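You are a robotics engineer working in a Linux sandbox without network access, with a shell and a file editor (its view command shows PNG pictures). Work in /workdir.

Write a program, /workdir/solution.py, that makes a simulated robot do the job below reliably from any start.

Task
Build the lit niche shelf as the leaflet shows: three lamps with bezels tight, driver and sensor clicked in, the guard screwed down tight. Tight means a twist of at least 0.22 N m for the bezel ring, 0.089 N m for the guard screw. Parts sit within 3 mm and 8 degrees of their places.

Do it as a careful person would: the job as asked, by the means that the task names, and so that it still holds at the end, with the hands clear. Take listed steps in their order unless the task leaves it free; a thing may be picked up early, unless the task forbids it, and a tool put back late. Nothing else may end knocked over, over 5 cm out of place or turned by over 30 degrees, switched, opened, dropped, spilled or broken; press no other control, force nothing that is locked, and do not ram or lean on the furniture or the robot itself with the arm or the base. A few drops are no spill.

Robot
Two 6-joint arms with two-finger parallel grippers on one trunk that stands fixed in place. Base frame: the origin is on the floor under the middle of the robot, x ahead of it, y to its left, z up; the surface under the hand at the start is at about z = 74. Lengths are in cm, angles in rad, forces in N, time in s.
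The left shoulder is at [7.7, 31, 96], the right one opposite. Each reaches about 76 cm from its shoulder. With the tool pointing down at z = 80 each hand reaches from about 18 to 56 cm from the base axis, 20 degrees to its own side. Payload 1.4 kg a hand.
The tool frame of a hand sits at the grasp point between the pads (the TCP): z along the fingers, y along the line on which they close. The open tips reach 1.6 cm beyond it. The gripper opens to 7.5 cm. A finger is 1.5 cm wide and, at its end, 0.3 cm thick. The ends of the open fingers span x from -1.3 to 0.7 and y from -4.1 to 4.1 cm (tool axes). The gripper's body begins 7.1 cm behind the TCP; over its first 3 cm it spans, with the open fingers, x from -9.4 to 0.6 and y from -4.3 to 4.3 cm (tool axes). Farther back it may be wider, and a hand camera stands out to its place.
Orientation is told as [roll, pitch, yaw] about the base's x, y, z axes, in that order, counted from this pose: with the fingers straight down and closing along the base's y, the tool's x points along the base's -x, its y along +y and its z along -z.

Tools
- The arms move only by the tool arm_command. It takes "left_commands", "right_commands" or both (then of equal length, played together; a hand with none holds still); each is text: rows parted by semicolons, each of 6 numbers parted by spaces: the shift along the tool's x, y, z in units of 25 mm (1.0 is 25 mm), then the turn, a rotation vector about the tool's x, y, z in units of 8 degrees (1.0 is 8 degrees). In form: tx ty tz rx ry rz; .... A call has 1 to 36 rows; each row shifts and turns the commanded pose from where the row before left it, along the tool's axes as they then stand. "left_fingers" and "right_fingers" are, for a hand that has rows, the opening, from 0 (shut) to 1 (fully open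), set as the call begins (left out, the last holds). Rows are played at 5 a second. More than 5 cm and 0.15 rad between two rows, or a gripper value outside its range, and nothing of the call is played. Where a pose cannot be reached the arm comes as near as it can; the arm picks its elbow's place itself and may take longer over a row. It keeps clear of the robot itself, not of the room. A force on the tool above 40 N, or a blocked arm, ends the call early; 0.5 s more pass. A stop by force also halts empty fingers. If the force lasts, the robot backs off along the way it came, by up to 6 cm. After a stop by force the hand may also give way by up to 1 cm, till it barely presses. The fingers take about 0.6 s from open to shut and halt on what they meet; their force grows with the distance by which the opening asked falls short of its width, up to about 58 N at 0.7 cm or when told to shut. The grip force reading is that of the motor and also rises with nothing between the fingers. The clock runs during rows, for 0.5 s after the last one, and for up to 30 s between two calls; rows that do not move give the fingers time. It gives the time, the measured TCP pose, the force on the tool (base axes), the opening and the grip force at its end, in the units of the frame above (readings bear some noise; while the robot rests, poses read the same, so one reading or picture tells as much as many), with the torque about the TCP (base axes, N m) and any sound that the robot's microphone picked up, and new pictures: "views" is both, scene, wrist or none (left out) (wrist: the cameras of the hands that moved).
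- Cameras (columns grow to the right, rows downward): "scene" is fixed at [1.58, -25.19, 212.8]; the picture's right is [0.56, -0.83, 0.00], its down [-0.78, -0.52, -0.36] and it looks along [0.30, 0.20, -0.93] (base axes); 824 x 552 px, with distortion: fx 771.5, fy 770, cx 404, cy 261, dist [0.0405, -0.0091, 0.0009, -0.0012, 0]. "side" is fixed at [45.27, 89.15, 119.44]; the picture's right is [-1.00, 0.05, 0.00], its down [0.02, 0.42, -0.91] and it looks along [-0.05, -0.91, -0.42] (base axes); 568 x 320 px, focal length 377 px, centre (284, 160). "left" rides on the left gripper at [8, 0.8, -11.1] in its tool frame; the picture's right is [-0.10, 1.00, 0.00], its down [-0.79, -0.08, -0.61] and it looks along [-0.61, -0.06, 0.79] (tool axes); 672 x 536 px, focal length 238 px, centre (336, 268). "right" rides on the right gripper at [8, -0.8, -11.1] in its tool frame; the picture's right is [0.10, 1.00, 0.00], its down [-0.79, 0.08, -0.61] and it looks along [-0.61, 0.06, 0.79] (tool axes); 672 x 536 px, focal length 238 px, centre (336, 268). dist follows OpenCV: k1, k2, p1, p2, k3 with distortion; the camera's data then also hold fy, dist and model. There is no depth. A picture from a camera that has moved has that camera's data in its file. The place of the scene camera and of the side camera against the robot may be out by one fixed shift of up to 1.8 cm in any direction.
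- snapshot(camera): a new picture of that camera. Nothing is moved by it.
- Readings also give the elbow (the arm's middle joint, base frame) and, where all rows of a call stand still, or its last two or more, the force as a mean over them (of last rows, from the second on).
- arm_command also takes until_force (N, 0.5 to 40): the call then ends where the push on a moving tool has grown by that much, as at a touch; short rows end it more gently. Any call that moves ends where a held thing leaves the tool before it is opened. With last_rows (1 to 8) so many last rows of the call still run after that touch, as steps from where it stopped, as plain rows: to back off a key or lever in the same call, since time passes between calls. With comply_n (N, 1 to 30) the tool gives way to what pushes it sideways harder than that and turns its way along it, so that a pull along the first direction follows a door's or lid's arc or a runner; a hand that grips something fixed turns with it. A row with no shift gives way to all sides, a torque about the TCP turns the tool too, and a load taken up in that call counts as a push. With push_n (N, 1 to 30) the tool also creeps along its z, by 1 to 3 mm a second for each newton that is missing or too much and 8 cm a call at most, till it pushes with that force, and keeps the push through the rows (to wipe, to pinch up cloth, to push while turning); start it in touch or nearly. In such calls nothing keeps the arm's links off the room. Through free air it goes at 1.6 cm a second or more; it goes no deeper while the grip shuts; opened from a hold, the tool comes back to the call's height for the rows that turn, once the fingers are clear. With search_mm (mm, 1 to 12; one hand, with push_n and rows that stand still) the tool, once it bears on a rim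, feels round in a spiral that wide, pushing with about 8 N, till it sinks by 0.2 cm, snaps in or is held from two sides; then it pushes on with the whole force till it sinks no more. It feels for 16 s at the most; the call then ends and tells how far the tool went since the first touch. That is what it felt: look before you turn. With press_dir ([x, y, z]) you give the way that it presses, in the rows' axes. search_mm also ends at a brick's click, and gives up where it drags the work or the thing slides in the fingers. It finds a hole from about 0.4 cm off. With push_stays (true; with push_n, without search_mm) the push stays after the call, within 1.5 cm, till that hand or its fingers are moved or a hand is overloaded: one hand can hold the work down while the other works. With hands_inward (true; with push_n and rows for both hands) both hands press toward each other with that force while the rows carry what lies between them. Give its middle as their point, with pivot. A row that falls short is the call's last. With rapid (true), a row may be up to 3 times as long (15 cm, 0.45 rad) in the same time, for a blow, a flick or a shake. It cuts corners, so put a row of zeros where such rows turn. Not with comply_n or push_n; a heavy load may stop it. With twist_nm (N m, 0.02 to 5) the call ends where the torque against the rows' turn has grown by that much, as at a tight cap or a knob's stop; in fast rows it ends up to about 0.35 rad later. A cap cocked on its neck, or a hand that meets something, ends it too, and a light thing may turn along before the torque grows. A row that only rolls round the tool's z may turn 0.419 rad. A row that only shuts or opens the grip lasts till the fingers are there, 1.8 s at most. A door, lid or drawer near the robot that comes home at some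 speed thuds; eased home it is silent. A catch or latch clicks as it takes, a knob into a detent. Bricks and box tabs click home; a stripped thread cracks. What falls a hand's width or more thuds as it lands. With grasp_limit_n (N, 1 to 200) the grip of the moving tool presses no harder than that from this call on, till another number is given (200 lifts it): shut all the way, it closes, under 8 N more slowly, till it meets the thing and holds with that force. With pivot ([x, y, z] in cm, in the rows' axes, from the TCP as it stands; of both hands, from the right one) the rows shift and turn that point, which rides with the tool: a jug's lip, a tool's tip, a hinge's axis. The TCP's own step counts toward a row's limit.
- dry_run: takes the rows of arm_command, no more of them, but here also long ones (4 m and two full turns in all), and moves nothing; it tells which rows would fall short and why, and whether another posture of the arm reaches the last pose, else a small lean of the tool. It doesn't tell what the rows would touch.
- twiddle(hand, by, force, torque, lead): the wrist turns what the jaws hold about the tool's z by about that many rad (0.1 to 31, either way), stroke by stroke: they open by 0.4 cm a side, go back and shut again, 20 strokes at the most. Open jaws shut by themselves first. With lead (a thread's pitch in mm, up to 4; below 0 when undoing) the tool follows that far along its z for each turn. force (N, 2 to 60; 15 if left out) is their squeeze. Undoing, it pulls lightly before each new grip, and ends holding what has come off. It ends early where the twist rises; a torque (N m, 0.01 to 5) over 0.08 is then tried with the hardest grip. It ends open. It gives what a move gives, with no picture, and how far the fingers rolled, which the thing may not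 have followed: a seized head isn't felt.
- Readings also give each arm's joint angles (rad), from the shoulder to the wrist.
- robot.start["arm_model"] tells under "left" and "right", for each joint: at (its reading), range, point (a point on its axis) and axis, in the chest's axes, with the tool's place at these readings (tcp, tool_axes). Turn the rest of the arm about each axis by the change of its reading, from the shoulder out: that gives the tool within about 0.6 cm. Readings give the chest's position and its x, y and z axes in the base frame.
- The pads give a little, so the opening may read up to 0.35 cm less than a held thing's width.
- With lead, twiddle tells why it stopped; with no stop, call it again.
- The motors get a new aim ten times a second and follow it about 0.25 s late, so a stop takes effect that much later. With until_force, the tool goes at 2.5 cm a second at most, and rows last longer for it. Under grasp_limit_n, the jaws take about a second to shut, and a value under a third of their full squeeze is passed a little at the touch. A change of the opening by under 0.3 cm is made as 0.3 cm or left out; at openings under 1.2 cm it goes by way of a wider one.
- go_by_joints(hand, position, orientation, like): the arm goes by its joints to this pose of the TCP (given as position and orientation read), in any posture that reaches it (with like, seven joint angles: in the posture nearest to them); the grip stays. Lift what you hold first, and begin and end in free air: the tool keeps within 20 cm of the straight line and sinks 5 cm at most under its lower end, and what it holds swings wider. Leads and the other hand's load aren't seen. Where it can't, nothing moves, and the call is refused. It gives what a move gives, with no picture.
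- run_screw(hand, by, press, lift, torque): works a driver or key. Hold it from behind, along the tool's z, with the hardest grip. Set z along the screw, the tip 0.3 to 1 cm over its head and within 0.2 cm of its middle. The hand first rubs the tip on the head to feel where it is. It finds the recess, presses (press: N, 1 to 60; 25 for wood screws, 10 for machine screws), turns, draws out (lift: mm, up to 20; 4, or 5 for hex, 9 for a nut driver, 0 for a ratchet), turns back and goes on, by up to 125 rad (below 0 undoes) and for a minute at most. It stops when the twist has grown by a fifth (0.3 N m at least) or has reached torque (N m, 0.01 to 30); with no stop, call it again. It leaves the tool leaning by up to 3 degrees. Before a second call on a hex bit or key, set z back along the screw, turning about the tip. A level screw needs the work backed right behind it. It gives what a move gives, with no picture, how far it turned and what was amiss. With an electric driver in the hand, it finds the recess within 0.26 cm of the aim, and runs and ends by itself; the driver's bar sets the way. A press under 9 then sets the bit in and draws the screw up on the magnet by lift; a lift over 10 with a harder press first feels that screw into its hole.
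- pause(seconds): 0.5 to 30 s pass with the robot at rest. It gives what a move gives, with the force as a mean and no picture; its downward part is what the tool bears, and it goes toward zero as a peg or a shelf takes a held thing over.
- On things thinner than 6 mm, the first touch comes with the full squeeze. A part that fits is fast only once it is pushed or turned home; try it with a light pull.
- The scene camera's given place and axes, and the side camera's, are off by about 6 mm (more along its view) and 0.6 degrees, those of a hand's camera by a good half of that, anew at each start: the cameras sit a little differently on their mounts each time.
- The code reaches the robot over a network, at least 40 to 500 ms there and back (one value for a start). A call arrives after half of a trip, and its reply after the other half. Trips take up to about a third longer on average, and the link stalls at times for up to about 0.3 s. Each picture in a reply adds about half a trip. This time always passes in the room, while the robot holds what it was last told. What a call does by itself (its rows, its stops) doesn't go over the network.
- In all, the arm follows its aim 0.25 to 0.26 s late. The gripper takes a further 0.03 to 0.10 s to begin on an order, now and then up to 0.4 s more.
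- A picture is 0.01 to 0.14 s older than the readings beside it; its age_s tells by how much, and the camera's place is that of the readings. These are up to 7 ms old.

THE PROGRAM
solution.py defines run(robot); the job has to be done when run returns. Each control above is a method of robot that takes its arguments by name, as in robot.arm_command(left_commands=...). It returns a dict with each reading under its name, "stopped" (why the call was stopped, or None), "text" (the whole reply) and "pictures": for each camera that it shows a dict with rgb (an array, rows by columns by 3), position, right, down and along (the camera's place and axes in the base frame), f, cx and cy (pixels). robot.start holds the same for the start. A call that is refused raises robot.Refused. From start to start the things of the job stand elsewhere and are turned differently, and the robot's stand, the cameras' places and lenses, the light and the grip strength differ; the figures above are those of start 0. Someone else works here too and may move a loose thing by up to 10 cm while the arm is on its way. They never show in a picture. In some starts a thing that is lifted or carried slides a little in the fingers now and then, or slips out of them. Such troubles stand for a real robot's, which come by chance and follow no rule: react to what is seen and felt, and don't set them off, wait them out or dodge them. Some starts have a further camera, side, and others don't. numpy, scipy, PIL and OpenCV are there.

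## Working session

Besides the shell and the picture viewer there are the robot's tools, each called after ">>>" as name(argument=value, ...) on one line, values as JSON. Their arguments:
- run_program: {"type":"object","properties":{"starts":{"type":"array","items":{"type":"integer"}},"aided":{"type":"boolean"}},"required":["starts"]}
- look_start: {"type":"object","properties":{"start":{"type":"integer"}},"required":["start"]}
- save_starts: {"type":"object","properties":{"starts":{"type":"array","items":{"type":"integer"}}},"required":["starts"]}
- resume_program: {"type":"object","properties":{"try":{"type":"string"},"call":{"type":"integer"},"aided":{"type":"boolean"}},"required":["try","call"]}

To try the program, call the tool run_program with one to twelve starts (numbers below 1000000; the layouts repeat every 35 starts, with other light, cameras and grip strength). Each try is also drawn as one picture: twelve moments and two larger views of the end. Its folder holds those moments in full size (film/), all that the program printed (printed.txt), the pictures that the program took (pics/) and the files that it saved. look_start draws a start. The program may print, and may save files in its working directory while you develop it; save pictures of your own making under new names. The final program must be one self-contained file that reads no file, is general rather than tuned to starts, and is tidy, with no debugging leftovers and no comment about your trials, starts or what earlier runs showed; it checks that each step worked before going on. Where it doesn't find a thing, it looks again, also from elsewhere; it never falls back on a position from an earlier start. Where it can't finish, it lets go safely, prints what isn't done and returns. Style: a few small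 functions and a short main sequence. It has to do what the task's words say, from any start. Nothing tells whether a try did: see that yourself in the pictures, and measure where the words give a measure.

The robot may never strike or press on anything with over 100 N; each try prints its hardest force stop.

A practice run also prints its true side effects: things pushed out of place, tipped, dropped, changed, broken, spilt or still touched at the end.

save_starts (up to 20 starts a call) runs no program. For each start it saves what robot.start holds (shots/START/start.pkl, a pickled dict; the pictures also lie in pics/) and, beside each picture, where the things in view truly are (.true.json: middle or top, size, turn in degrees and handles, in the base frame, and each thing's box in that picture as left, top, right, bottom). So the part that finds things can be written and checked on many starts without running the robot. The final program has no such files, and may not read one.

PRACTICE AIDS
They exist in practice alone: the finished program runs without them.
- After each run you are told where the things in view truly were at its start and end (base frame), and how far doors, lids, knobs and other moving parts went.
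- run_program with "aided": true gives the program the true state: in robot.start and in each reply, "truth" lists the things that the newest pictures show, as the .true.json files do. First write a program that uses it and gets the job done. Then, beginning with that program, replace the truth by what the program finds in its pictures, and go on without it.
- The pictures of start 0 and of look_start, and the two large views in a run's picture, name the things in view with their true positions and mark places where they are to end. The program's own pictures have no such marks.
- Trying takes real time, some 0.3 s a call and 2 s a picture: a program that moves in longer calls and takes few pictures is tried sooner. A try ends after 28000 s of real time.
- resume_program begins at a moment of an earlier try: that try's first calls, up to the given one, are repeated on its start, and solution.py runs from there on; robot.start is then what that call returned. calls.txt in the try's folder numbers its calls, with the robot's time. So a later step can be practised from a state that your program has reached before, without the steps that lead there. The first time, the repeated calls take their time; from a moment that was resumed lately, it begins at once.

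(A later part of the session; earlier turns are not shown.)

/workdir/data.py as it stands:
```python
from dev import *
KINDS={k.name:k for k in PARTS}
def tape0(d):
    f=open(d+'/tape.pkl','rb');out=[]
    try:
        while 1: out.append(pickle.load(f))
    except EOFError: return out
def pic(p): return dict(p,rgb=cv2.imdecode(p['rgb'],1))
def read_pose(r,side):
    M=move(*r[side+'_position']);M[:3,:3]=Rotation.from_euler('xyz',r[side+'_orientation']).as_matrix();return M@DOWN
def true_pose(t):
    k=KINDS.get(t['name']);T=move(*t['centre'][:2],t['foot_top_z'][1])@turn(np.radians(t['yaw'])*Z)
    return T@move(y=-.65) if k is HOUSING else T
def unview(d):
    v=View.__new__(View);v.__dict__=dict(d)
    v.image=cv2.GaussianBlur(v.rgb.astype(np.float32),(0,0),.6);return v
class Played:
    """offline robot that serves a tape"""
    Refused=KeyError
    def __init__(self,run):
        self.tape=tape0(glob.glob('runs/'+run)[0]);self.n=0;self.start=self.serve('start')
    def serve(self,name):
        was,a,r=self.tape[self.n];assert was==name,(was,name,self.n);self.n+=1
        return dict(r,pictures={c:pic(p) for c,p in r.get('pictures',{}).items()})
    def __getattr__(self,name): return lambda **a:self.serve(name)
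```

```bash
cd /workdir && cat src/e_scene.py src/f_rig.py
```

```text
# ---------------------------------------------------------------- the table as the scene camera shows it

CELL = 0.25
GRID = np.stack(np.meshgrid(np.arange(8, 86, CELL), np.arange(-68, 68, CELL), indexing="ij"), -1)
FROM_SHOULDER = norm(abs(GRID) - [6, 30])
TRAY, TRAY_TOP, TRAYS_APART = (14.65, 12.85), TABLE + 0.9, 63
# The wooden holders on the left and the right tray: middle of the top, half sides, radius.
SENSOR_CUP, SCREW_BLOCK = (-1.5, -8.1, 1.2), (11.4, -9.2, 0.5)
HOLDERS = ([((-9.2, y, 1.5), (0, 0), 3.1) for y in (-9, 0, 9)] + [((1.3, y, 0.9), (1.2, 1.7), 0) for y in (-9, 0, 9)],
           [((-1.8, y, 0.9), (2.2, 0.4), 0) for y in (3.3, 8.7)]
           + [(SENSOR_CUP, (0, 0), 1.3), (SCREW_BLOCK, (1.15, 2.9), 0)])


def level(z, points=GRID):
    return np.concatenate([points, np.full(points.shape[:-1] + (1,), z)], -1)


def cells(points):
    """Column and row of the grid for these points."""
    return (points[..., 1::-1] - GRID[0, 0, ::-1]) / CELL


def disc(radius):
    return cv2.getStructuringElement(cv2.MORPH_ELLIPSE, (2 * round(radius / CELL) + 1,) * 2)


def tone(rgb, wood):
    """Lightness, blueness and greenness over those of the table's wood."""
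    r, g, b = np.moveaxis(np.log((rgb + 8) / (wood + 8)), -1, 0)
    return np.stack([g, b - r, g - (r + b) / 2], -1).astype(np.float32)


def likeness(tones, colour):
    return np.exp(-(((tones[..., :2] - colour[:2]) / colour[2:]) ** 2).sum(-1)).astype(np.float32)


def peaks(scores, apart, least, most):
    """Row and column of the highest places that lie this many cells apart, best first."""
    scores, found = scores.copy(), []
    while len(found) < most and scores.max() > least:
        found.append(np.unravel_index(np.argmax(scores), scores.shape))
        cv2.circle(scores, (int(found[-1][1]), int(found[-1][0])), int(apart), 0, -1)
    return found


def on_level(view, point, z):
    """Where the line of sight through this point meets a height."""
    return view.eye + (point - view.eye) * (z - view.eye[2]) / (point[2] - view.eye[2])


def tray_scores(lightness, shown, yaw):
    """How well a tray with this turn fits each cell, by the step or the thin shadow along its edges."""
    spin = cv2.getRotationMatrix2D(cells(np.array([45.0, 0])).tolist(), -np.degrees(yaw), 1)
    turned, shown = (cv2.warpAffine(image, spin, image.shape[::-1]) for image in (lightness, shown))
    n, m, score = round(TRAY[0] / CELL), round(TRAY[1] / CELL), 0
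    for axis, along, off in ((0, (2 * m, 1), n), (1, (1, 2 * n), m)):
        for way in (-1, 1):
            inside, outside = np.roll(turned, 2 * way, axis), np.roll(turned, -2 * way, axis)
            line_like = np.clip(np.minimum(inside, outside) - turned, -0.02, 0.06)
            step_like = np.clip(outside - inside, -0.02, 0.1)
            score = score + np.roll(cv2.blur((line_like + 0.3 * step_like) * shown, along), -way * off, axis)
    return cv2.warpAffine(score, cv2.invertAffineTransform(spin), score.shape[::-1])


class Scene:
    """One picture, laid flat over the table."""
    LEVEL = 76.6

    def __init__(self, view):
        self.view = view
        pixels = view.project(level(self.LEVEL))
        rgb, self.free = sample(view.image, pixels), sample(view.free, pixels) > 0.9
        warm = self.free & (gap(move(52), (17, 55), GRID) == 0) & (abs(rgb[..., 2] / (rgb[..., 0] + 1) - 0.68) < 0.14)
        self.wood = np.median(rgb[warm & (rgb[..., 1] > np.percentile(rgb[warm, 1], 25))], 0)
        self.tones = tone(rgb, self.wood)

    def clutter(self):
        """Where something other than wood stands."""
        odd = ((self.tones[..., 1] > 0.2) | (self.tones[..., 0] < -0.7)) & self.free
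        return cv2.morphologyEx(odd.astype(np.uint8), cv2.MORPH_OPEN, disc(0.75))

    def specks(self):
        """How much each cell looks like a small bit of metal that lies alone on wood."""
        around = [(cv2.medianBlur(np.clip(100 * self.tones[..., k] + 128, 0, 255).astype(np.uint8), 13) - 128.0) / 100
                  for k in (0, 1)]
        lighter, bluer = self.tones[..., 0] - around[0], self.tones[..., 1] - np.maximum(around[1], -0.03)
        metal = cv2.GaussianBlur(np.maximum(bluer, 0) + 0.25 * abs(lighter) * (bluer > 0.02), (0, 0), 1.2)
        ring = cv2.circle(np.zeros((19, 19)), (9, 9), 6, 1, 2)
        bare = cv2.erode((self.free & (self.clutter() == 0) & (around[0] > -0.65)).astype(np.uint8), disc(1.0))
        return (metal - 3 * cv2.filter2D(metal, -1, ring / ring.sum())) * bare

    def spots(self, kind, most, where=True, looks=None):
        """Poses where the colours are those of this kind of thing, with their scores, best first."""
        if kind is SCREW:
            scores = 6 * self.specks() * where
            return [(scores[at], move(*GRID[at], self.LEVEL)) for at in peaks(scores, 1.0 / CELL, 0.2, most)]
        size = max(kind.half) + kind.radius + 2
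        local = np.stack(np.meshgrid(span(size, CELL), span(size, CELL), indexing="ij"), -1)
        yaws = np.arange(0, PI, 0.08) if any(kind.half) else [0.0]
        maps = [(likeness(self.tones, colour) * self.free, inner, outer) for colour, inner, outer in looks or kind.looks]
        scores = np.ones((len(yaws),) + self.free.shape, np.float32)
        for score, yaw in zip(scores, yaws):
            distance = gap(turn(yaw * Z), kind.half, local)
            for like, inner, outer in maps:
                zone = ((distance >= inner) & (distance <= outer)).astype(np.float32)
                seen = cv2.filter2D(self.free.astype(np.float32), -1, zone / zone.sum())
                score *= np.maximum(cv2.filter2D(like, -1, zone / zone.sum()), 0) / np.maximum(seen, 0.7)
        best = scores.max(0) ** (1 / len(maps)) * where
        return [(best[at], move(*GRID[at], self.LEVEL) @ turn(yaws[np.argmax(scores[:, at[0], at[1]])] * Z))
                for at in peaks(best, (1.5 * kind.radius + 1.2 * max(kind.half)) / CELL, 0.15, most)]

    def search(self, edges, poses, blur, spread):
        """The best fit of a flat model near the best of these poses."""
        scores = np.concatenate([edge_scores(self.view, edges, some, blur) for some in np.array_split(poses, 20)])
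        best = poses[np.argmax(scores)]
        return Fit(self.view, lambda eye: edges, best, [spread, spread, 0.01, 1e-4, 1e-4, 0.03], (3, 2, 2))

    def shelf(self, model, last=None):
        """The shelf's pose, for a model of its edges: where it was seen last, or wherever its colour shows."""
        spots = [T @ turn(a * Z) @ move(z=SHELF_TOP - self.LEVEL) for _, T in self.spots(SHELF, 1) for a in (0, PI)]
        for guesses in filter(len, ([last] * (last is not None), spots)):
            poses = [shifted(T @ turn(a * Z), span(2.4, 0.3), span(2.4, 0.3)) for T in guesses for a in span(0.16, 0.04)]
            fit = self.search(model(1000 * Z)[::2], np.concatenate(poses), 1.5, 1.0)
            trace("scene shelf", fit.share)
            if fit.share > (0.45 if guesses is spots else 0.55):
                return fit.pose
        raise Trouble("the shelf is not in sight")

    def table_edge(self):
        """A pose on the table's near edge, with x pointing over the table."""
        poses = np.concatenate([shifted(move(25, 0, TABLE) @ turn(a * Z), span(14, 0.4), [0]) for a in span(0.075, 0.015)])
        strips = [np.c_[np.full(56, x), span(55, 2)[:56], np.zeros(56)] for x in (-2, -0.6, 0.6, 2)]
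        pixels = self.view.project(np.array([carry_all(poses, strip) for strip in strips]))
        wooden = likeness(tone(sample(self.view.image, pixels), self.wood), TABLE_WOOD)
        rise = (wooden[2:].mean(0) - wooden[:2].mean(0)) * (sample(self.view.free, pixels).min(0) > 0.9)
        return poses[np.argmax(rise.sum(1))]

    def trays(self, edge, shelf):
        """The two trays, which stand left and right of the shelf behind the table's edge."""
        pixels, yaws = self.view.project(level(TRAY_TOP)), span(0.14, 0.0175)
        lightness = tone(sample(self.view.image, pixels), self.wood)[..., 0]
        shown = (sample(self.view.free, pixels) > 0.9) & (gap(shelf, SHELF.half, GRID) > 2.0)
        scores = np.array([tray_scores(lightness, cv2.erode(shown.astype(np.uint8), disc(0.5)), yaw) for yaw in yaws])
        best = scores.max(0) + (gap(edge @ move(TRAY[0] + 7), (4, 50), GRID) == 0)
        with_partner = best + np.roll(cv2.dilate(best, np.ones((round(8 / CELL),) * 2)), round(TRAYS_APART / CELL), 1)
        left = peaks(with_partner * (GRID[..., 1] > 10), 1, 0, 1)[0]
        right = peaks(best * (gap(move(*GRID[left]) @ move(y=-TRAYS_APART), (4, 4), GRID) == 0), 1, 0, 1)[0]
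        return [move(*GRID[at], TRAY_TOP) @ turn(yaws[np.argmax(scores[:, at[0], at[1]])] * Z) for at in (left, right)]


# ---------------------------------------------------------------- both arms and what is known of the table

class Rig:
    """The arms, the shelf and the parts. A Kalman filter over the arms' errors and the shelf's place
    ties the arms and the cameras together."""

    def __init__(self, robot):
        self.robot = robot
        self.arms = [Arm(robot, side) for side in SIDES]
        self.state = np.r_[USUAL_ERRORS, USUAL_ERRORS, 0, 0, 0]
        self.doubt = block_diag(*[arm.first_doubt() for arm in self.arms], np.eye(3))
        self.scene_shift = np.zeros(3)
        self.fitted = []        # parts on the shelf, with their poses in its frame
        self.loose = []         # what the scene camera takes for parts, the likeliest first
        self.strays = []        # parts that were let go somewhere and should be looked for there first
        self.misses = []        # poses of the tool at which a grasp has failed
        self.corners = []       # places beside which a tray has been pushed away
        self.troubles = 0       # how often the present step has gone wrong
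        self.edge = self.trays = self.clutter = self.bare = None

    @property
    def shelf(self):
        return move(*self.state[-3:-1], SHELF_TOP) @ turn(self.state[-1] * Z)

    def put_shelf(self, T, shift, angle):
        self.state[-3:] = *T[:2, 3], yaw_of(T)
        self.doubt[-3:], self.doubt[:, -3:] = 0, 0
        self.doubt[-3:, -3:] = np.diag([shift, shift, angle]) ** 2

    def set_state(self, state):
        self.state = state
        for arm, errors in zip(self.arms, state[:-3].reshape(2, -1)):
            arm.set_errors(errors)

    def learn(self, arm, seen, vagueness):
        """Take in that this arm's camera sees the shelf at the pose `seen`."""
        relative, before = inv(arm.pose) @ seen, self.state
        noise = (vagueness * np.diag([0.08, 0.08, 0.08, 0.004, 0.004, 0.002])) ** 2
        self.doubt += np.diag(([0.001] * 6 + [0.04] * 3 + [0] * 2) * 2 + [0.1, 0.1, 0.005]) ** 2

        def miss(state):
            self.set_state(state)
            return step_of(relative @ inv(self.shelf) @ arm.pose)

        state = before
        for _ in range(2):
            r = miss(state)
            H = np.array([(r - miss(state + 1e-5 * e)) / 1e-5 for e in np.eye(len(state))]).T
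            gain = self.doubt @ H.T @ np.linalg.inv(H @ self.doubt @ H.T + noise)
            state = before + gain @ (r + H @ (state - before))
        self.doubt = self.doubt - gain @ H @ self.doubt
        trace("learn", arm.side, miss(before) * [10, 10, 10, 57, 57, 57], miss(state) * [10, 10, 10, 57, 57, 57])
        self.set_state(state)

    def shelf_edges(self, eye):
        """The edges of the shelf and of the parts on it, as far as they are in sight."""
        edges = SHELF_EDGES
        for part in self.fitted:
            if part.kind is not SCREW:
                edges = unhidden(edges, eye, part.pose, part.kind.half, part.kind.radius + 0.15)
                edges = np.r_[edges, placed(part.pose, part.kind.edges(carry(inv(part.pose), eye)))]
        return edges

    def find_shelf(self, view, reach, angle):
        """The shelf as this picture shows it, searched within this many cm and rad of where it was."""
        step = max(0.12, reach / 14)
        poses = np.concatenate([shifted(self.shelf @ turn(a * Z), span(reach, step), span(reach, step))
                                for a in span(angle, 0.03)])
        scores = edge_scores(view, self.shelf_edges(carry(inv(self.shelf), view.eye))[::3], poses, 1.5 + reach / 3)
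        spread = [reach / 3] * 3 + [angle / 3] * 3
        fits = [Fit(view, self.shelf_edges, self.shelf, spread, (8, 6, 4, 3, 2, 2) if reach > 1.5 else (4, 3, 2), poses[k])
                for k in np.argsort(-scores)[:1 + 5 * (reach > 1.5)]]
        return max(fits, key=lambda fit: fit.score)

    def sight_shelf(self, arm, view, covered=None):
        """Learn from this picture of the arm's camera; gives the shelf's pose as that picture shows it."""
        view, covered = copy(view), Part(arm.load.kind, arm.pose @ arm.load.pose) if arm.load else covered
        if covered:
            view.free = view.free.copy()
            view.hide(carry(covered.pose, covered.kind.outline()), 4)
        for reach, angle, share, count in ((1.2, 0.03, 0.45, 35), (3, 0.12, 0.55, 60)):
            fit = self.find_shelf(view, reach, angle)
            trace("shelf", reach, fit.count, round(fit.share, 2))
            if fit.share > share and fit.count > count:
                relative = inv(arm.pose) @ fit.pose
                if norm((fit.pose - self.shelf)[:2, 3]) > 0.7 and self.trays:
                    self.put_shelf(fit.pose, 0.5, 0.03)
                self.learn(arm, fit.pose, max(1, 140 / fit.count))
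                return arm.pose @ relative
        raise Trouble("the shelf is not where it was")

    def nearest(self, point):
        return min(self.arms, key=lambda arm: norm(point[:2] - arm.shoulder))

    def use(self, arm):
        """Have the other arm stand aside."""
        for other in self.arms:
            if other is not arm:
                other.park()
        return arm

    def scene(self):
        self.use(None)
        view = View(self.robot.snapshot(camera="scene")["pictures"]["scene"])
        view.pose[:3, 3] += self.scene_shift
        for arm in self.arms:
            for points in arm.outline():
                view.hide(points)
        return Scene(view)

    def study_shelf(self, swings=(0.0, -0.7, 0.7)):
        for arm in self.arms:
            for swing in swings:
                self.use(arm).travel(arm.viewpoint(self.shelf[:3, 3], swing * arm.sign, 8), width=OPEN)
                self.sight_shelf(arm, arm.look())

    def calibrate(self):
        """Find the shelf and the table, and learn the arms' and the cameras' errors."""
        for arm in self.arms:
            arm.calibrate_camera(self.robot.start["pictures"][arm.side])
        scene = self.scene()
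        seen, edge = scene.shelf(self.shelf_edges), scene.table_edge()
        self.put_shelf(seen, 1.5, 0.015)
        self.study_shelf()
        self.scene_shift = (self.shelf - seen)[:3, 3]
        self.edge, *self.trays = [move(*self.scene_shift) @ T for T in [edge] + scene.trays(edge, seen)]

    def refind_shelf(self):
        seen = self.scene().shelf(self.shelf_edges, self.shelf)
        if norm(step_of(inv(self.shelf) @ seen) * [1, 1, 0, 0, 0, 15]) > 1.2:
            self.put_shelf(seen, 1.0, 0.02)
            self.study_shelf()

    def wanted(self, kind):
        return len(kind.seats) - sum(part.kind is kind for part in self.fitted)

    def seated(self, kind, seat):
        return next((part for part in self.fitted if part.kind is kind and part.distance(seat[:3, 3]) == 0), None)

    def missed(self, part):
        """How often the hands have failed where this part lies."""
        return sum(part.distance(T[:3, 3]) < 1.5 for T in self.misses)

    def on_shelf(self):
        return [Part(SHELF, self.shelf)] + [Part(part.kind, self.shelf @ part.pose) for part in self.fitted]

    def surface(self, point):
        """The height of what lies under a point: shelf, tray or table."""
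        if gap(self.shelf, SHELF.half, point) == 0:
            return SHELF_TOP
        return TRAY_TOP if any(gap(T, TRAY, point) < 0.3 for T in self.trays) else TABLE

    def sweep(self):
        """The table as the hands' cameras show it from above."""
        for arm in self.arms:
            for x, y in ((10, 18), (32, 18), (32, 42), (10, 42)):
                self.use(arm).travel(arm.viewpoint(carry(self.edge, [x, y * arm.sign, 0]), 0, 14), width=OPEN)
                yield Scene(arm.look())

    def survey(self, closely=False):
        """See where the loose parts may be and what else stands on the table."""
        scene, found = self.scene(), []
        shelf, *fitted = self.on_shelf()
        where = (carry(inv(self.edge), level(TABLE))[..., 0] > 0.5) & (FROM_SHOULDER < 77)
        for part in fitted:
            where &= part.distance(GRID) > 0.8
        for each in self.sweep() if closely else [scene]:
            for kind in filter(self.wanted, PARTS):
                spots = each.spots(kind, self.wanted(kind) + (12 if kind is SCREW else 2), where)
                if kind.leans and kind is not BEZEL and not closely:    # one that leans may show as just a pale blob
                    blob = [(PALE, 0, 0.7 * kind.radius), (SHADED, kind.radius + 1.2, kind.radius + 1.8)]
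                    spots += [(score / 8, T) for score, T in each.spots(kind, 10, where, blob) if score > 0.45]
                for score, T in spots:
                    height = 0.5 if kind is SCREW else kind.height
                    T[:3, 3] = on_level(each.view, T[:3, 3], self.surface(T[:3, 3]) + height)
                    surface = self.surface(T[:3, 3])
                    found.append((score / (3 if surface == SHELF_TOP else 1.5 if surface > TABLE and kind is SCREW else 1), Part(kind, T)))
        self.loose = []
        for _, part in sorted(found, key=lambda each: -each[0]):
            if all(other.kind is not part.kind or other.distance(part.middle) > 0.5 for other in self.loose):
                self.loose.append(part)
        self.clutter = scene.clutter() * where * (shelf.distance(GRID) > 2.5)
        self.bare = where & (likeness(scene.tones, SHADED) > 0.3) & scene.free

    def likely(self):
        return [part for kind in PARTS for part in [p for p in self.loose if p.kind is kind][:self.wanted(kind)]]
```

```bash
cd /workdir && cat src/g_parts.py src/h_plan.py; cat y0.py
```

```text
# ---------------------------------------------------------------- parts in the hands' pictures

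def leanings(most):
    """Upright, and leaning to all sides by up to this angle."""
    rings = np.linspace(0, most, round(most / 0.27) + 1)[1:]
    return [move()] + [turn(t * np.array([np.cos(a), np.sin(a), 0])) for t in rings for a in np.arange(8) * PI / 4]


def levelled(T):
    """The pose with its z upright, or straight down if it is nearer to that."""
    return swung(T, np.cross(T[:3, 2] * np.sign(T[2, 2]), Z))


def across(view, T, reach, step):
    """The pose, shifted over a grid that faces the camera."""
    return view.pose @ shifted(inv(view.pose) @ T, span(reach, step), span(reach, step))


def best_of(view, kind, poses, blur=1.5):
    poses = np.array(poses)
    edges = kind.edges(carry(inv(poses[len(poses) // 2]), view.eye))
    return poses[np.argmax(edge_scores(view, edges, poses, blur))]


def refit(view, kind, T, shift=0.5):
    """The fit of a part that lies near this pose; level, unless the picture speaks against it."""
    lean, twist, scale = 0.02 + kind.leans / 3, 0.2 if kind.ways else 1e-4, 0.05 if kind.lying else 0.003
    fit = Fit(view, kind.edges, T, [shift] * 3 + [lean, lean, twist], (4, 3, 2, 2), scale=scale)
    if abs(fit.pose[2, 2]) < (0.996 if kind is MODULE else 0.975):
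        return fit
    flat = Fit(view, kind.edges, levelled(fit.pose), [shift] * 3 + [0.006, 0.006, twist], (3, 2, 2), scale=scale)
    return flat if flat.score > 0.85 * fit.score else fit


def search_part(view, kind, near, reach=2.0):
    """The best fit of a part within reach of a pose."""
    near = move(*near[:3, 3]) @ turn(yaw_of(near) * Z)
    turns = leanings(kind.leans)
    if any(kind.half):
        turns = [turn((a + b) * Z) @ turn(c * Y) for a in (0, PI) for b in span(0.1, 0.1) for c in span(0.25, 0.25)]
    elif kind is SENSOR:
        turns += [kind.resting(R, -kind.height * Z) for R in kind.on_side(1, PI)]
    starts = []
    for R in turns:
        poses = shifted(near @ R, span(reach, 0.2), span(reach, 0.2), span(1, 1))
        scores = edge_scores(view, kind.edges(carry(inv(near @ R), view.eye))[::2], poses, 2.0)
        starts.append((scores.max(), poses[np.argmax(scores)]))
    fits = []
    for _, T in sorted(starts, key=lambda each: -each[0])[:5]:
        T = refit(view, kind, T).pose
        if kind.ways and not any(kind.half):
            poses = [T @ turn(a * Z) for a in np.arange(0, 2 * PI / kind.ways, 0.08)]
            T = max(poses, key=lambda T: edge_scores(view, kind.edges(carry(inv(T), view.eye)), T, 1.0))
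        fits.append(refit(view, kind, T))
    return max(fits, key=lambda fit: fit.score)


def paint_sensor(view, T, middle):
    """How blue the sensor looks round this pixel. Its stem is white; its cap mirrors the ceiling or the table."""
    ring, eye, image = arc(0 * Z, 1, Z, 24)[:, :3], carry(inv(T), view.eye), np.zeros((400, 400), np.uint8)
    sight = (T[:3, 3] - view.eye) / norm(T[:3, 3] - view.eye)
    for radius, top, bottom in [(0.8, -1.0, -2.2), (1.08, 0, -1.0)][::1 if eye[2] > -1 else -1]:
        upper, lower = radius * ring + top * Z, radius * ring + bottom * Z
        faces = [(np.array([upper[k], lower[k], lower[k - 1], upper[k - 1]]), ring[k] + ring[k - 1]) for k in range(24)]
        for corners, out in faces + [(upper, Z), (lower, -Z)] + [(0.375 * ring, Z)] * (top == 0):
            normal = T[:3, :3] @ out / norm(out)
            up = normal[2] + 0.3 if top else (sight - 2 * (sight @ normal) * normal)[2]
            blue = 250 if norm(corners[0]) < 0.5 else np.interp(up, [-0.4, 0.8], [20, 95 if top else 115])
            if (eye - corners[0]) @ out > 0:
                cv2.fillConvexPoly(image, (4 * (view.project(carry(T, corners)) - middle + 50)).astype(np.int32), blue)
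    return cv2.GaussianBlur(cv2.resize(image, (100, 100), interpolation=cv2.INTER_AREA).astype(np.float32), (0, 0), 1)


def match_sensor(view, poses, reach):
    """Score and pose of the best match of the sensor on its side, within reach of one of these poses."""
    blue, matches = np.log((view.image[..., 2] + 8) / (view.image[..., 0] + 8)), []
    blue[view.free == 0] = np.median(blue[view.free > 0])
    for T in poses:
        middle, pixel = view.project(carry(T, -1.1 * Z)), max(carry(inv(view.pose), T[:3, 3])[2], 5) / view.focal[0]
        painted, n = paint_sensor(view, T, middle), round(reach / pixel)
        near = cv2.dilate((painted > 5).astype(np.uint8), np.ones((11, 11)))
        patch = cv2.getRectSubPix(blue, (100 + 2 * n,) * 2, np.clip(middle, 0, np.array(blue.shape[::-1]) - 1).tolist())
        scores = cv2.matchTemplate(patch, painted, cv2.TM_CCOEFF_NORMED, mask=near)
        _, score, _, at = cv2.minMaxLoc(np.where(abs(scores) < 1, scores, 0))
        matches.append((score, move(*view.pose[:3, :2] @ (np.array(at) - n) * pixel) @ T))
    return max(matches, key=lambda match: match[0])


def track_sensor(view, T, reach, yaws):
    """The same near one pose, turned by any of these angles and in both of the ways in which it comes to lie."""
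    turns = [turn((yaw_of(T) + a) * Z) @ turn(tilt * Y) for a in yaws for tilt in (1.29, PI / 2)]
    return match_sensor(view, [move(*carry(T, -1.1 * Z)) @ R @ move(z=1.1) for R in turns], reach)


def spot_sensor(view, foot):
    """The same near a point of a surface."""
    _, T = match_sensor(view, [SENSOR.resting(R, foot) for R in SENSOR.on_side(16)], 2.0)
    return track_sensor(view, move(*on_level(view, T[:3, 3], foot[2] + 1.1) - T[:3, 3]) @ T, 0.6, span(PI, PI / 20))


def metal(view, point):
    """How much each pixel differs from the wood around it as bare steel does, in spots as small as a screw at this point."""
    rgb = view.rgb.copy()
    rgb[view.free == 0] = np.median(rgb[view.free > 0], 0)
    over_wood = np.log((view.rgb + np.float32(8)) / (cv2.medianBlur(rgb, 41) + np.float32(8)))
    bluer, lighter = over_wood[..., 2] - over_wood[..., 0], over_wood[..., 1]
    shine = np.clip(np.maximum(bluer / 0.2, (abs(lighter + 0.1) - 0.3) / 0.5 + 5 * np.minimum(bluer, 0)), 0, 1)
    solid = cv2.GaussianBlur(shine, (0, 0), 1) * view.free > 0.62
    _, spots, boxes, _ = cv2.connectedComponentsWithStats(solid.astype(np.uint8))
    large = norm(boxes[:, 2:4]) > 3.8 * view.focal[0] / carry(inv(view.pose), point)[2]
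    return shine * (cv2.dilate((large[spots] & solid).astype(np.uint8), np.ones((5, 5))) == 0)


def match_head(view, T, reach):
    """Score and pose of the best match of a screw's head, which is bright when seen from straight above."""
    poses, view = across(view, T, reach, 0.05), copy(view)
    pixels = view.project(carry_all(poses, np.vstack([arc(-0.1 * Z, r, Z, 16)[:, :3] for r in (0.32, 0.52)])))
    ring, around = np.split(np.log(sample(view.image, pixels)[..., 1:].mean(-1) + 15), 2, -1)
    scores = np.sort(np.clip(ring - around, -1, 1), -1)[:, :12].mean(-1)
    view.free = np.ones_like(view.free)
    return scores.max(), Fit(view, SCREW.edges, poses[np.argmax(scores)], [0.1, 0.1] + [1e-4] * 4, (2, 2), scale=0.05).pose


def match_screw(view, shine, poses):
    """Score and pose of the best match of a screw's outline among these poses, which are all turned alike."""
    T, mask = poses[len(poses) // 2], np.zeros((64, 64), np.uint8)
    middle, outline = view.project(carry(T, -0.6 * Z)), SCREW.outline()
    if T[2, 2] > 0.99:
        outline[:, 2] = np.maximum(outline[:, 2], -1.25)
    for points in np.split(carry(T, outline), 2):
        hull = cv2.convexHull((16 * (view.project(points) - middle + 32)).astype(np.int32))
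        cv2.fillConvexPoly(mask, hull, 255, cv2.LINE_AA, 4)
    away = cv2.distanceTransform((mask < 70).astype(np.uint8), cv2.DIST_L2, 3)
    offsets = np.argwhere(away < 4.5)[:, ::-1] - 32
    inside, sector = away[away < 4.5] == 0, (np.arctan2(*offsets.T) % (2 * PI) // (PI / 3))
    zones = np.array([inside] + [~inside & (sector == k) for k in range(6)], np.float32).T
    pixels = view.project(carry_all(poses, -0.6 * Z[None])) + offsets
    free = sample(view.free, pixels)
    means = (sample(shine, pixels) * free) @ zones / np.maximum(free @ zones, 0.5 * zones.sum(0) + 1e-6)
    scores = means[:, 0] - 0.7 * means[:, 1:].mean(1) - 0.4 * means[:, 1:].max(1)
    return scores.max(), poses[np.argmax(scores)]


def spot_screw(view, foot, reach):
    """Scores and poses of a screw that stands or lies near this point of a surface, one for each way it may be turned."""
    shine, grid = metal(view, foot), span(reach, 0.12)
    standing = [move(), turn(PI * Y)]
    rough = [match_screw(view, shine, shifted(SCREW.resting(R, foot), grid, grid)) for R in standing + SCREW.on_side(12)]
    middle = Part(SCREW, max(rough, key=lambda match: match[0])[1]).middle
    matches = [match_screw(view, shine, across(view, SCREW.resting(R, np.r_[middle[:2], foot[2]]), 0.6, 0.06))
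               for R in standing + SCREW.on_side(36)]
    head = match_head(view, SCREW.resting(move(), foot), reach)
    return [head if head[0] > 0.55 else matches[0]] + matches[1:]


def settle(rig, part, eye):
    """Add a line of sight to a small part, and put the part where these lines meet what it rests on."""
    part.sightings.append((eye, part.pose[:3, 3].copy()))
    ways = [(point - eye) / norm(point - eye) for eye, point in part.sightings]
    rows = np.vstack([(np.eye(3) - np.outer(way, way)) / 0.04 for way in ways])
    wanted = np.concatenate([block @ point for block, (_, point) in zip(np.split(rows, len(ways)), part.sightings)])
    rest, options = part.pose[2, 3] - carry(part.pose, part.kind.outline())[:, 2].min(), []
    for level, spread in ((TABLE, 0.15), (TRAY_TOP, 0.15), (SHELF_TOP, 0.15), (part.pose[2, 3] - rest, 1.0)):
        A, b = np.r_[rows, [Z / spread]], np.r_[wanted, (level + rest) / spread]
        point = np.linalg.lstsq(A, b, rcond=None)[0]
        odd = 4 * (rig.surface(point + part.middle - part.pose[:3, 3]) != level) + 4 * spread
        options.append((norm(A @ point - b) ** 2 + odd, point))
    trace("settle", part.kind.name, np.array([o[0] for o in options]), min(options, key=lambda option: option[0])[1])
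    part.pose[:3, 3] = min(options, key=lambda option: option[0])[1]


def track(view, part, reach):
    """The pose of a part that should lie within reach of where it was."""
    kind = part.kind
    if kind is SCREW:
        score, T = match_head(view, part.pose, reach)
        if score < 0.55 or part.pose[2, 2] < 0.9:
            score, T = match_screw(view, metal(view, part.middle), across(view, part.pose, reach, 0.04))
        good = score > 0.25
    elif kind is SENSOR and part.lies:
        score, T = track_sensor(view, part.pose, reach, span(0.24, 0.06))
        good = score > 0.6
    else:
        fit = refit(view, kind, best_of(view, kind, across(view, part.pose, reach, 0.1)))
        score, T, good = fit.share, fit.pose, fit.share > 0.55
    trace("track", kind.name, round(score, 2), (T - part.pose)[:3, 3], "tilt", np.degrees(tilt_of(T)).round())
    if not good:
        raise Trouble(f"the {kind.name} is not where it was")
    return T


def track_load(view, hand, load):
    """How a part sits in the fingers, between which it may have slid or tipped."""
    kind, pads, before = load.kind, move(z=1.3), hand @ load.pose
    if kind is SCREW:
        score, T = match_head(view, before, 0.6)
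        trace("load", round(score, 2), (inv(hand) @ T - load.pose)[:3, 3] * 10)
        if score < 0.55:
            raise Trouble("the guard screw has moved in the fingers")
        return inv(hand) @ T
    axes, twist, scale = move(), 0.1 if kind.ways and not any(kind.half) else 0.02, 0.05 if kind.lying else 0.006
    axes[:3, :3] = np.c_[np.cross(hand[:3, 1], before[:3, 2]), hand[:3, 1], before[:3, 2]]
    tips = kind is not DIFFUSER     # its plain rim doesn't tell its tilt
    moved = best_of(view, kind, [hand @ move(x, 0, z) @ pads @ turn(a * Y) @ inv(pads) @ load.pose
                                 for x in span(0.9, 0.15) for z in span(0.6, 0.2) for a in span(0.36 * tips, 0.09)])
    still, slid = (Fit(view, kind.edges, T, [0.3, 0.06, deep, roll, tip, twist], (3, 2, 2), axes=axes, scale=scale)
                   for T, deep, roll, tip in ((before, 0.06, 0.012, 0.008), (moved, 0.15, 0.05, 0.02 + 0.08 * tips)))
    sight = (view.eye - before[:3, 3]) / norm(view.eye - before[:3, 3])
    mirrored = not any(kind.half) and slid.pose[:3, 2] @ before[:3, 2] < (slid.pose[:3, 2] @ sight) * (before[:3, 2] @ sight)
    fit = slid if slid.score > 1.1 * still.score + 3 and slid.share > 0.55 and not mirrored else still
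    trace("load", fit is slid, round(fit.share, 2), fit.count, step_of(inv(pads) @ inv(hand) @ fit.pose @ inv(load.pose) @ pads) * [10, 10, 10, 57, 57, 57])
    if fit.share < 0.45 and tips:
        raise Trouble(f"the {kind.name} has moved in the fingers")
    return inv(hand) @ fit.pose if fit.share > 0.45 else load.pose


# ---------------------------------------------------------------- choosing grasps and places

class Ground:
    """How high things stand on the table, one part left out. Their sides slope, to keep the hand off them."""
    SLOPE = 1.6

    def __init__(self, rig, without=None):
        parts, clutter = rig.likely() + rig.on_shelf(), rig.clutter.copy()
        for part in parts + [without] * bool(without):
            clutter[part.distance(GRID) < (0.5 if part.kind is SCREW else 2.2)] = 0
        clutter = cv2.morphologyEx(clutter, cv2.MORPH_OPEN, disc(0.5)) | (GRID[..., 0] < 12)
        things = [(TRAY_TOP + 3.5, cv2.distanceTransform(1 - clutter, cv2.DIST_L2, 3) * CELL)]
        for T, holders in zip(rig.trays, HOLDERS):
            things.append((TRAY_TOP, gap(T, TRAY, GRID)))
            things += [(TRAY_TOP + at[2], np.maximum(gap(T @ move(*at), half, GRID) - r, 0)) for at, half, r in holders]
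        things += [(carry(part.pose, part.kind.outline())[:, 2].max(), part.distance(GRID)) for part in parts
                   if without is None or norm(part.middle - without.middle) > 0.5 + 0.5 * without.kind.radius]
        self.height = np.max([np.maximum(top - self.SLOPE * away, TABLE) for top, away in things], 0).astype(np.float32)
        self.floor = np.where(np.minimum(*[gap(T, TRAY, GRID) for T in rig.trays]) == 0, TRAY_TOP, TABLE)
        flat = rig.bare | (without.distance(GRID) < 1.5 if without else False)
        self.room = sum(cv2.distanceTransform((flat & (self.floor == z) & (abs(self.height - z) < 0.01)).astype(np.uint8),
                                              cv2.DIST_L2, 3) for z in (TABLE, TRAY_TOP)) * CELL
        self.near_trays = (GRID[..., 1] < rig.trays[0][1, 3] + 19) & (GRID[..., 1] > rig.trays[1][1, 3] - 19)

    def under(self, points):
        return np.maximum(sample(self.height, cells(points)), TABLE)

    def free_places(self, kind, near, most=16):
        """Bare points of the table and the trays with room for a part and the fingers, those next to `near` first."""
        good = (self.room > kind.radius + max(kind.half) + 1.5) & (abs(FROM_SHOULDER - 35) < 12) & (GRID[..., 0] > 20)
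        scores = good * self.near_trays / (1 + norm(GRID - near[:2]))
        return [np.r_[GRID[at], self.floor[at]] for at in peaks(scores, 5 / CELL, 0, most)]


def opening(kind):
    return min(kind.width + 1.7, OPEN)


def grasps(kind):
    """Poses of the tool in the frame of a part."""
    yaws = [0, PI] if any(kind.half) else np.arange(24) * PI / 12
    pitches = np.radians(np.arange(-132, 228, 6) if kind.lying else np.arange(-36, 49, 6))
    holds = [hand_at([*handle, -kind.depth], yaw, pitch) @ inv(pad_point(kind, pitch))
             for handle in kind.handles for yaw in yaws for pitch in pitches]
    if kind is SCREW:  # taken askew, it turns between the fingers; that will do to bring it to a better place
        side = inv(kind.resting(turn(kind.lying * Y), 0 * Z))
        holds += [side @ hand_at([0.15, 0, 0.3], yaw, pitch) @ inv(pad_point(kind, pitch))
                  for yaw in yaws if abs(np.sin(yaw)) > 0.4 for pitch in np.radians([-15, 0, 15, 30, 42, 48])]
    return np.array(holds)


def pad_point(kind, pitch):
    """The place between the pads that goes to a part's grasping depth."""
    return move(0.12, 0, 1.3) if kind.lying else move(np.clip(1.5 * pitch, -0.5, 0.5), 0, 1.55)


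def likes(kind, T):
    """All poses in which a part is the same as in this one."""
    n = kind.ways or 24
    return np.array([T @ turn(2 * PI * k / n * Z) for k in range(n)])


def costs(arm, ground, poses, width, steep=0.5):
    """How bad these poses of the tool are: for their tilt, the joints' limits and what the hand would touch."""
    cost = np.full(poses.shape[:-2], np.inf)
    ok = PI - tilt_of(poses) < max(0.92, 2 * steep - 0.1)
    margins = arm.margins(raised(poses[ok], 1.5)) - [0, 0, 0.08, 0, 0, 0, 0]
    ok[ok] = margins.min(-1) > 0.03
    if ok.any():
        margins, poses = margins[margins.min(-1) > 0.03], poses[ok]
        hand = hand_points(width)
        points, spare = carry_all(poses, hand), np.minimum(0.05 * norm(hand[:, ::2] - [0, 1.55]), 0.5) - 0.13
        deep = np.maximum((ground.under(points) - points[..., 2] + spare).max(-1), 0)
        cost[ok] = (((PI - tilt_of(poses)) / steep) ** 2 + (poses[:, 2, 1] / 0.3) ** 2
                    + 3 * np.exp(-margins / 0.13).sum(-1) + np.where(deep < 1.2, (deep / 0.2) ** 2, np.inf))
    return cost


def fitting_costs(rig, arm, ground, poses, kind):
    """The same for poses at a seat, where the camera should be over the shelf, and straight over a screw."""
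    if kind is SCREW:
        aslant = np.arccos(poses[..., 2, :3] @ [0.54, 0, -0.84])
        return costs(arm, ground, raised(poses, -0.3), 1.5) + np.where(aslant < 0.17, (aslant / 0.15) ** 2, np.inf)
    blind = gap(rig.shelf, (11, 4.5), carry_all(poses, np.array([[6.0, 0, 0]]))[..., 0, :])
    return costs(arm, ground, poses, opening(kind), 0.25) + (blind / 5) ** 2 * (kind is not SHELF)


def rests(kind, point):
    """Poses in which a part may be put down at a point. From the steepest of its tilts the sensor falls on its side."""
    tilts = {SCREW: [kind.lying], SENSOR: [0, kind.lying, 1.85, PI]}.get(kind, [0])
    return [kind.resting(R, point) for tilt in tilts for R in kind.on_side(12, tilt)]


def plan(rig, part, seat):
    """The arm and the grasp for a part, where to put it down if it can't go straight to its seat, and the grasp's cost.

    `seat` is in the base frame; with None the part only goes out of the way.
    """
    kind, ground, width = part.kind, Ground(rig, part), opening(part.kind)
    if not kind.ways and abs(part.pose[2, 2]) < 0.999:
        part.pose = part.pose @ turn(np.arctan2(-part.pose[2, 1], -part.pose[2, 0]) * Z)
    holds = grasps(kind)
    hands = part.pose @ holds
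    again = sum(6 * (norm((hands - T)[:, :3, :3].reshape(-1, 9)) < 0.6) * (norm((hands - T)[:, :3, 3]) < 1.5) for T in rig.misses)
    askew = 3 * (abs(holds[:, 2, 1]) > 0.1)
    aslant = np.where((kind is SCREW) & (abs(hands[:, 2, 1]) > 0.15), np.inf, 0)     # both fingers have to touch down
    take = np.array([costs(arm, ground, hands, width) + again + askew + aslant for arm in rig.arms])
    give = np.zeros_like(take)
    if seat is not None:
        ends = likes(kind, raised(seat, kind.short))[:, None] @ holds
        give = np.array([fitting_costs(rig, arm, ground, ends, kind).min(0) for arm in rig.arms])
    total, stages = (take + give + (np.inf if seat is None else 0))[:, None], [None]
    if total.min() > 6 + 3 * (kind is SCREW) and kind is not SHELF:
        near = np.array([30, 50 * np.sign(part.pose[1, 3])]) if seat is None else rig.shelf[:2, 3]
        stages += [T for point in ground.free_places(kind, near) for T in rests(kind, point)]
    if len(stages) > 1:
        put, ahead = np.array([costs(arm, ground, np.array(stages[1:])[:, None] @ holds, width) for arm in rig.arms]), give
        for _ in range(3):
            later = (put + (ahead + askew)[:, None]).min((0, 2))[:, None] + 4
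            ahead = np.minimum(give, (put + later).min(1))
        total = np.concatenate([total, take[:, None] + put + later], 1)
    a, s, g = np.unravel_index(np.argmin(total), total.shape)
    trace("plan", kind.name, part.pose[:3, 3], "tilt", np.degrees(tilt_of(part.pose)).round(), rig.arms[a].side, "direct",
          total[:, 0].min().round(1), "best", total.min().round(1), "take", take[a, g].round(1), "hand tilt",
          np.degrees(PI - tilt_of(part.pose @ holds[g])).round(), None if s == 0 else (stages[s][:3, 3], np.degrees(tilt_of(stages[s])).round()))
    if np.isinf(total.min()) or take[a, g] > 16:
        raise Unreachable(f"no hand can take the {kind.name} where it lies")
    return rig.arms[a], holds[g], stages[s], take[a, g]
def now(rig): return max(arm.reply['time_s'] for arm in rig.arms)
_persist = persist
def persist(rig, step, *a):
    name = step.__name__ if not a else (a[0].name if isinstance(a[0], Kind) else 'fix-' + a[0].kind.name.split()[-1]).split()[-1]
    if a and isinstance(a[0], Kind): name += str([T is a[1] for T in a[0].seats].index(True))
    t = now(rig); say('=====', name, 'at', round(t), time.strftime('%H:%M:%S'), 'cpu', round(time.process_time()))
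    try: _persist(rig, step, *a); say('##', name, 'OK', round(now(rig) - t))
    except MISHAPS as e: say('##', name, 'FAILED', e); raise
```

```bash
cd /workdir && cat pv.py t91.py rp.py t93.py && ls runs/043_start11 | grep -i driver | head -40
```

```text
# pv.py runprefix pattern[,pattern] cols size [half-window px] : crops round the part of the kept pictures
from data import *
import os
KINDS['shelf']=SHELF
def load(f):
    d=pickle.load(open(f,'rb'));v=dict(d['view']);v['rgb']=cv2.imdecode(v['rgb'],1);v['free']=cv2.imdecode(v['free'],0).astype(np.float32)
    d['view']=unview(v);d['kind']=KINDS[d['kind']];d['name']=f.split('/')[1].split('start')[1]+':'+os.path.basename(f)[1:-4].lstrip('0');return d
def files(run,pats): return sorted(f for p in pats.split(',') for f in glob.glob(f'runs/{run}/p*{p}*.pkl'))
def crop(d,size,half,T=None,dots=True):
    v=d['view'];T=d['pose'] if T is None else T;u=v.project(carry(T,-d['kind'].height/3*Z)).astype(int);u=np.clip(u,0,[671,535])
    c=np.pad(v.rgb,((half,half),(half,half),(0,0)))[u[1]:u[1]+2*half,u[0]:u[0]+2*half,::-1];k=size/2/half
    im=cv2.resize(c,None,fx=k,fy=k,interpolation=cv2.INTER_CUBIC);px=lambda P:((v.project(carry(T,P))-u+half+.5)*k*16-8).astype(np.int32)
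    if dots and d['kind'] is SCREW:
        for pts in np.split(SCREW.outline(),2): cv2.polylines(im,[cv2.convexHull(px(pts))],True,(0,255,0),1,cv2.LINE_AA,4)
    elif dots:
        for p in px(d['kind'].edges(carry(inv(T),v.eye))[:,:3]): cv2.circle(im,tuple(map(int,p)),12,(0,255,0),-1,cv2.LINE_AA,4)
    return label(im,d['name'])
def true_of(d,kind=None,near=None):
    kind=kind or d['kind'];near=d['pose'][:3,3] if near is None else near
    ts=[t for t in d['truth'] or [] if t['name'].endswith(kind.name)]
    return min(ts,key=lambda t:norm(np.array(t['centre'])-near)) if ts else None
if __name__=='__main__':
    a=sys.argv;mont([crop(load(f),int(a[4]),int(a[5]) if len(a)>5 else 70,dots=len(a)<7) for f in files(a[1],a[2])],int(a[3]),'v/a.png')
from pv import *
import sys
for run in sys.argv[2:]:
  for f in files(run,'sight_'+sys.argv[1]+',check_'+sys.argv[1]):
    d=pickle.load(open(f,'rb'))
    tr=d['truth'] or []
    sh=[t for t in tr if t['name']=='niche shelf']; t=[t for t in tr if t['name'].endswith(d['kind'])]
    if not sh or not t: continue
    S=move(*sh[0]['centre'][:2],SHELF_TOP)@turn(np.radians(sh[0]['yaw'])*Z)
    t=min(t,key=lambda t:norm(np.array(t['centre'])-d['pose'][:3,3]))
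    print(f.split('/')[1][4:],os.path.basename(f)[1:11],d['side'],'true',(carry(inv(S),t['centre'])-POCKET)*10,t['foot_top_z'],t['yaw']-sh[0]['yaw'],'est',(carry(inv(d['shelf']),d['pose'][:3,3])-POCKET)*10, 'hand tilt %.0f'%np.degrees(PI-tilt_of(d['hand'])))
# offline replay of a taped run with the solution that ran; stops at a call and gives the live frames
import sys,os,pickle,glob,cv2,numpy as np
class Halt(BaseException): pass
def replay(sol,run,stop,hook=None):
    os.makedirs('/tmp/rp',exist_ok=True); os.chdir('/tmp/rp')
    G={'__name__':'sol'}; exec(compile(open('/workdir/runs/'+sol).read(),sol,'exec'),G)
    f=open(f'/workdir/runs/{run}/tape.pkl','rb')
    class P:
        Refused=KeyError; n=0
        def __init__(s): s.start=s.serve('start')
        def serve(s,name):
            if s.n>stop: raise Halt()
            was,a,r=pickle.load(f); assert was==name,(was,name,s.n); s.n+=1
            return dict(r,pictures={c:dict(p,rgb=cv2.imdecode(p['rgb'],1)) for c,p in r.get('pictures',{}).items()})
        def __getattr__(s,name): return lambda **a:s.serve(name)
    class T:
        def __init__(s,robot): s.robot=robot; s.start=robot.start; s.Refused=KeyError
        def __getattr__(s,name):
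            def call(**a):
                r=getattr(s.robot,name)(**a); G['_calls'][0]+=1; return r
            return call
    G['Tape']=T; tr=G['trace']; G['trace']=lambda w,*a: None if w=='picture' else tr(w,*a)
    if hook: hook(G)
    try: G['run'](P())
    except Halt: pass
    os.chdir('/workdir'); return G,G['RIG'][0]
from rp import *
A=[]
def hook(G):
    p=G['plan']
    def plan(rig,part,seat):
        if G['_calls'][0]>=252: A.append((part,seat)); raise Halt()
        return p(rig,part,seat)
    G['plan']=plan
G,rig=replay('sol_043.py','043_start11',260,hook); globals().update({k:v for k,v in G.items() if k[0]!='_'})
part,seat=A[0]; g=Ground(rig,part); holds=grasps(DRIVER); hands=part.pose@holds
print([np.sort(costs(a,g,hands,opening(DRIVER)))[:3] for a in rig.arms])
ends=likes(DRIVER,raised(seat,.25))[:,None]@holds
print([np.sort(fitting_costs(rig,a,g,ends,DRIVER).min(0))[:3] for a in rig.arms])
print([(p.kind.name,p.middle) for p in rig.likely()])
print(g.under(carry(seat,[[x,2.5,0] for x in range(-5,6)])),g.under(carry(seat,[[x,-2.5,0] for x in range(-5,6)])))
p0192_examine_driver.pkl
p0194_high_driver.pkl
p0197_hover_driver.pkl
p0204_sight_driver.pkl
p0208_sight_driver.pkl
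p0211_sight_driver.pkl
p0215_sight_driver.pkl
p0218_sight_driver.pkl
p0222_check_driver.pkl
p0244_check_driver.pkl
p0249_examine_driver.pkl
p0252_check_driver.pkl
p0261_examine_driver.pkl
p0264_check_driver.pkl
p0273_examine_driver.pkl
p0282_examine_driver.pkl
p0284_examine_driver.pkl
p0288_examine_driver.pkl
p0290_examine_driver.pkl
p0294_examine_driver.pkl
p0297_check_driver.pkl
p0306_examine_driver.pkl
p0308_examine_driver.pkl
p0312_examine_driver.pkl
p0314_examine_driver.pkl
p0318_examine_driver.pkl
p0321_check_driver.pkl
p0330_examine_driver.pkl
p0332_examine_driver.pkl
p0336_examine_driver.pkl
p0338_examine_driver.pkl
p0342_examine_driver.pkl
```

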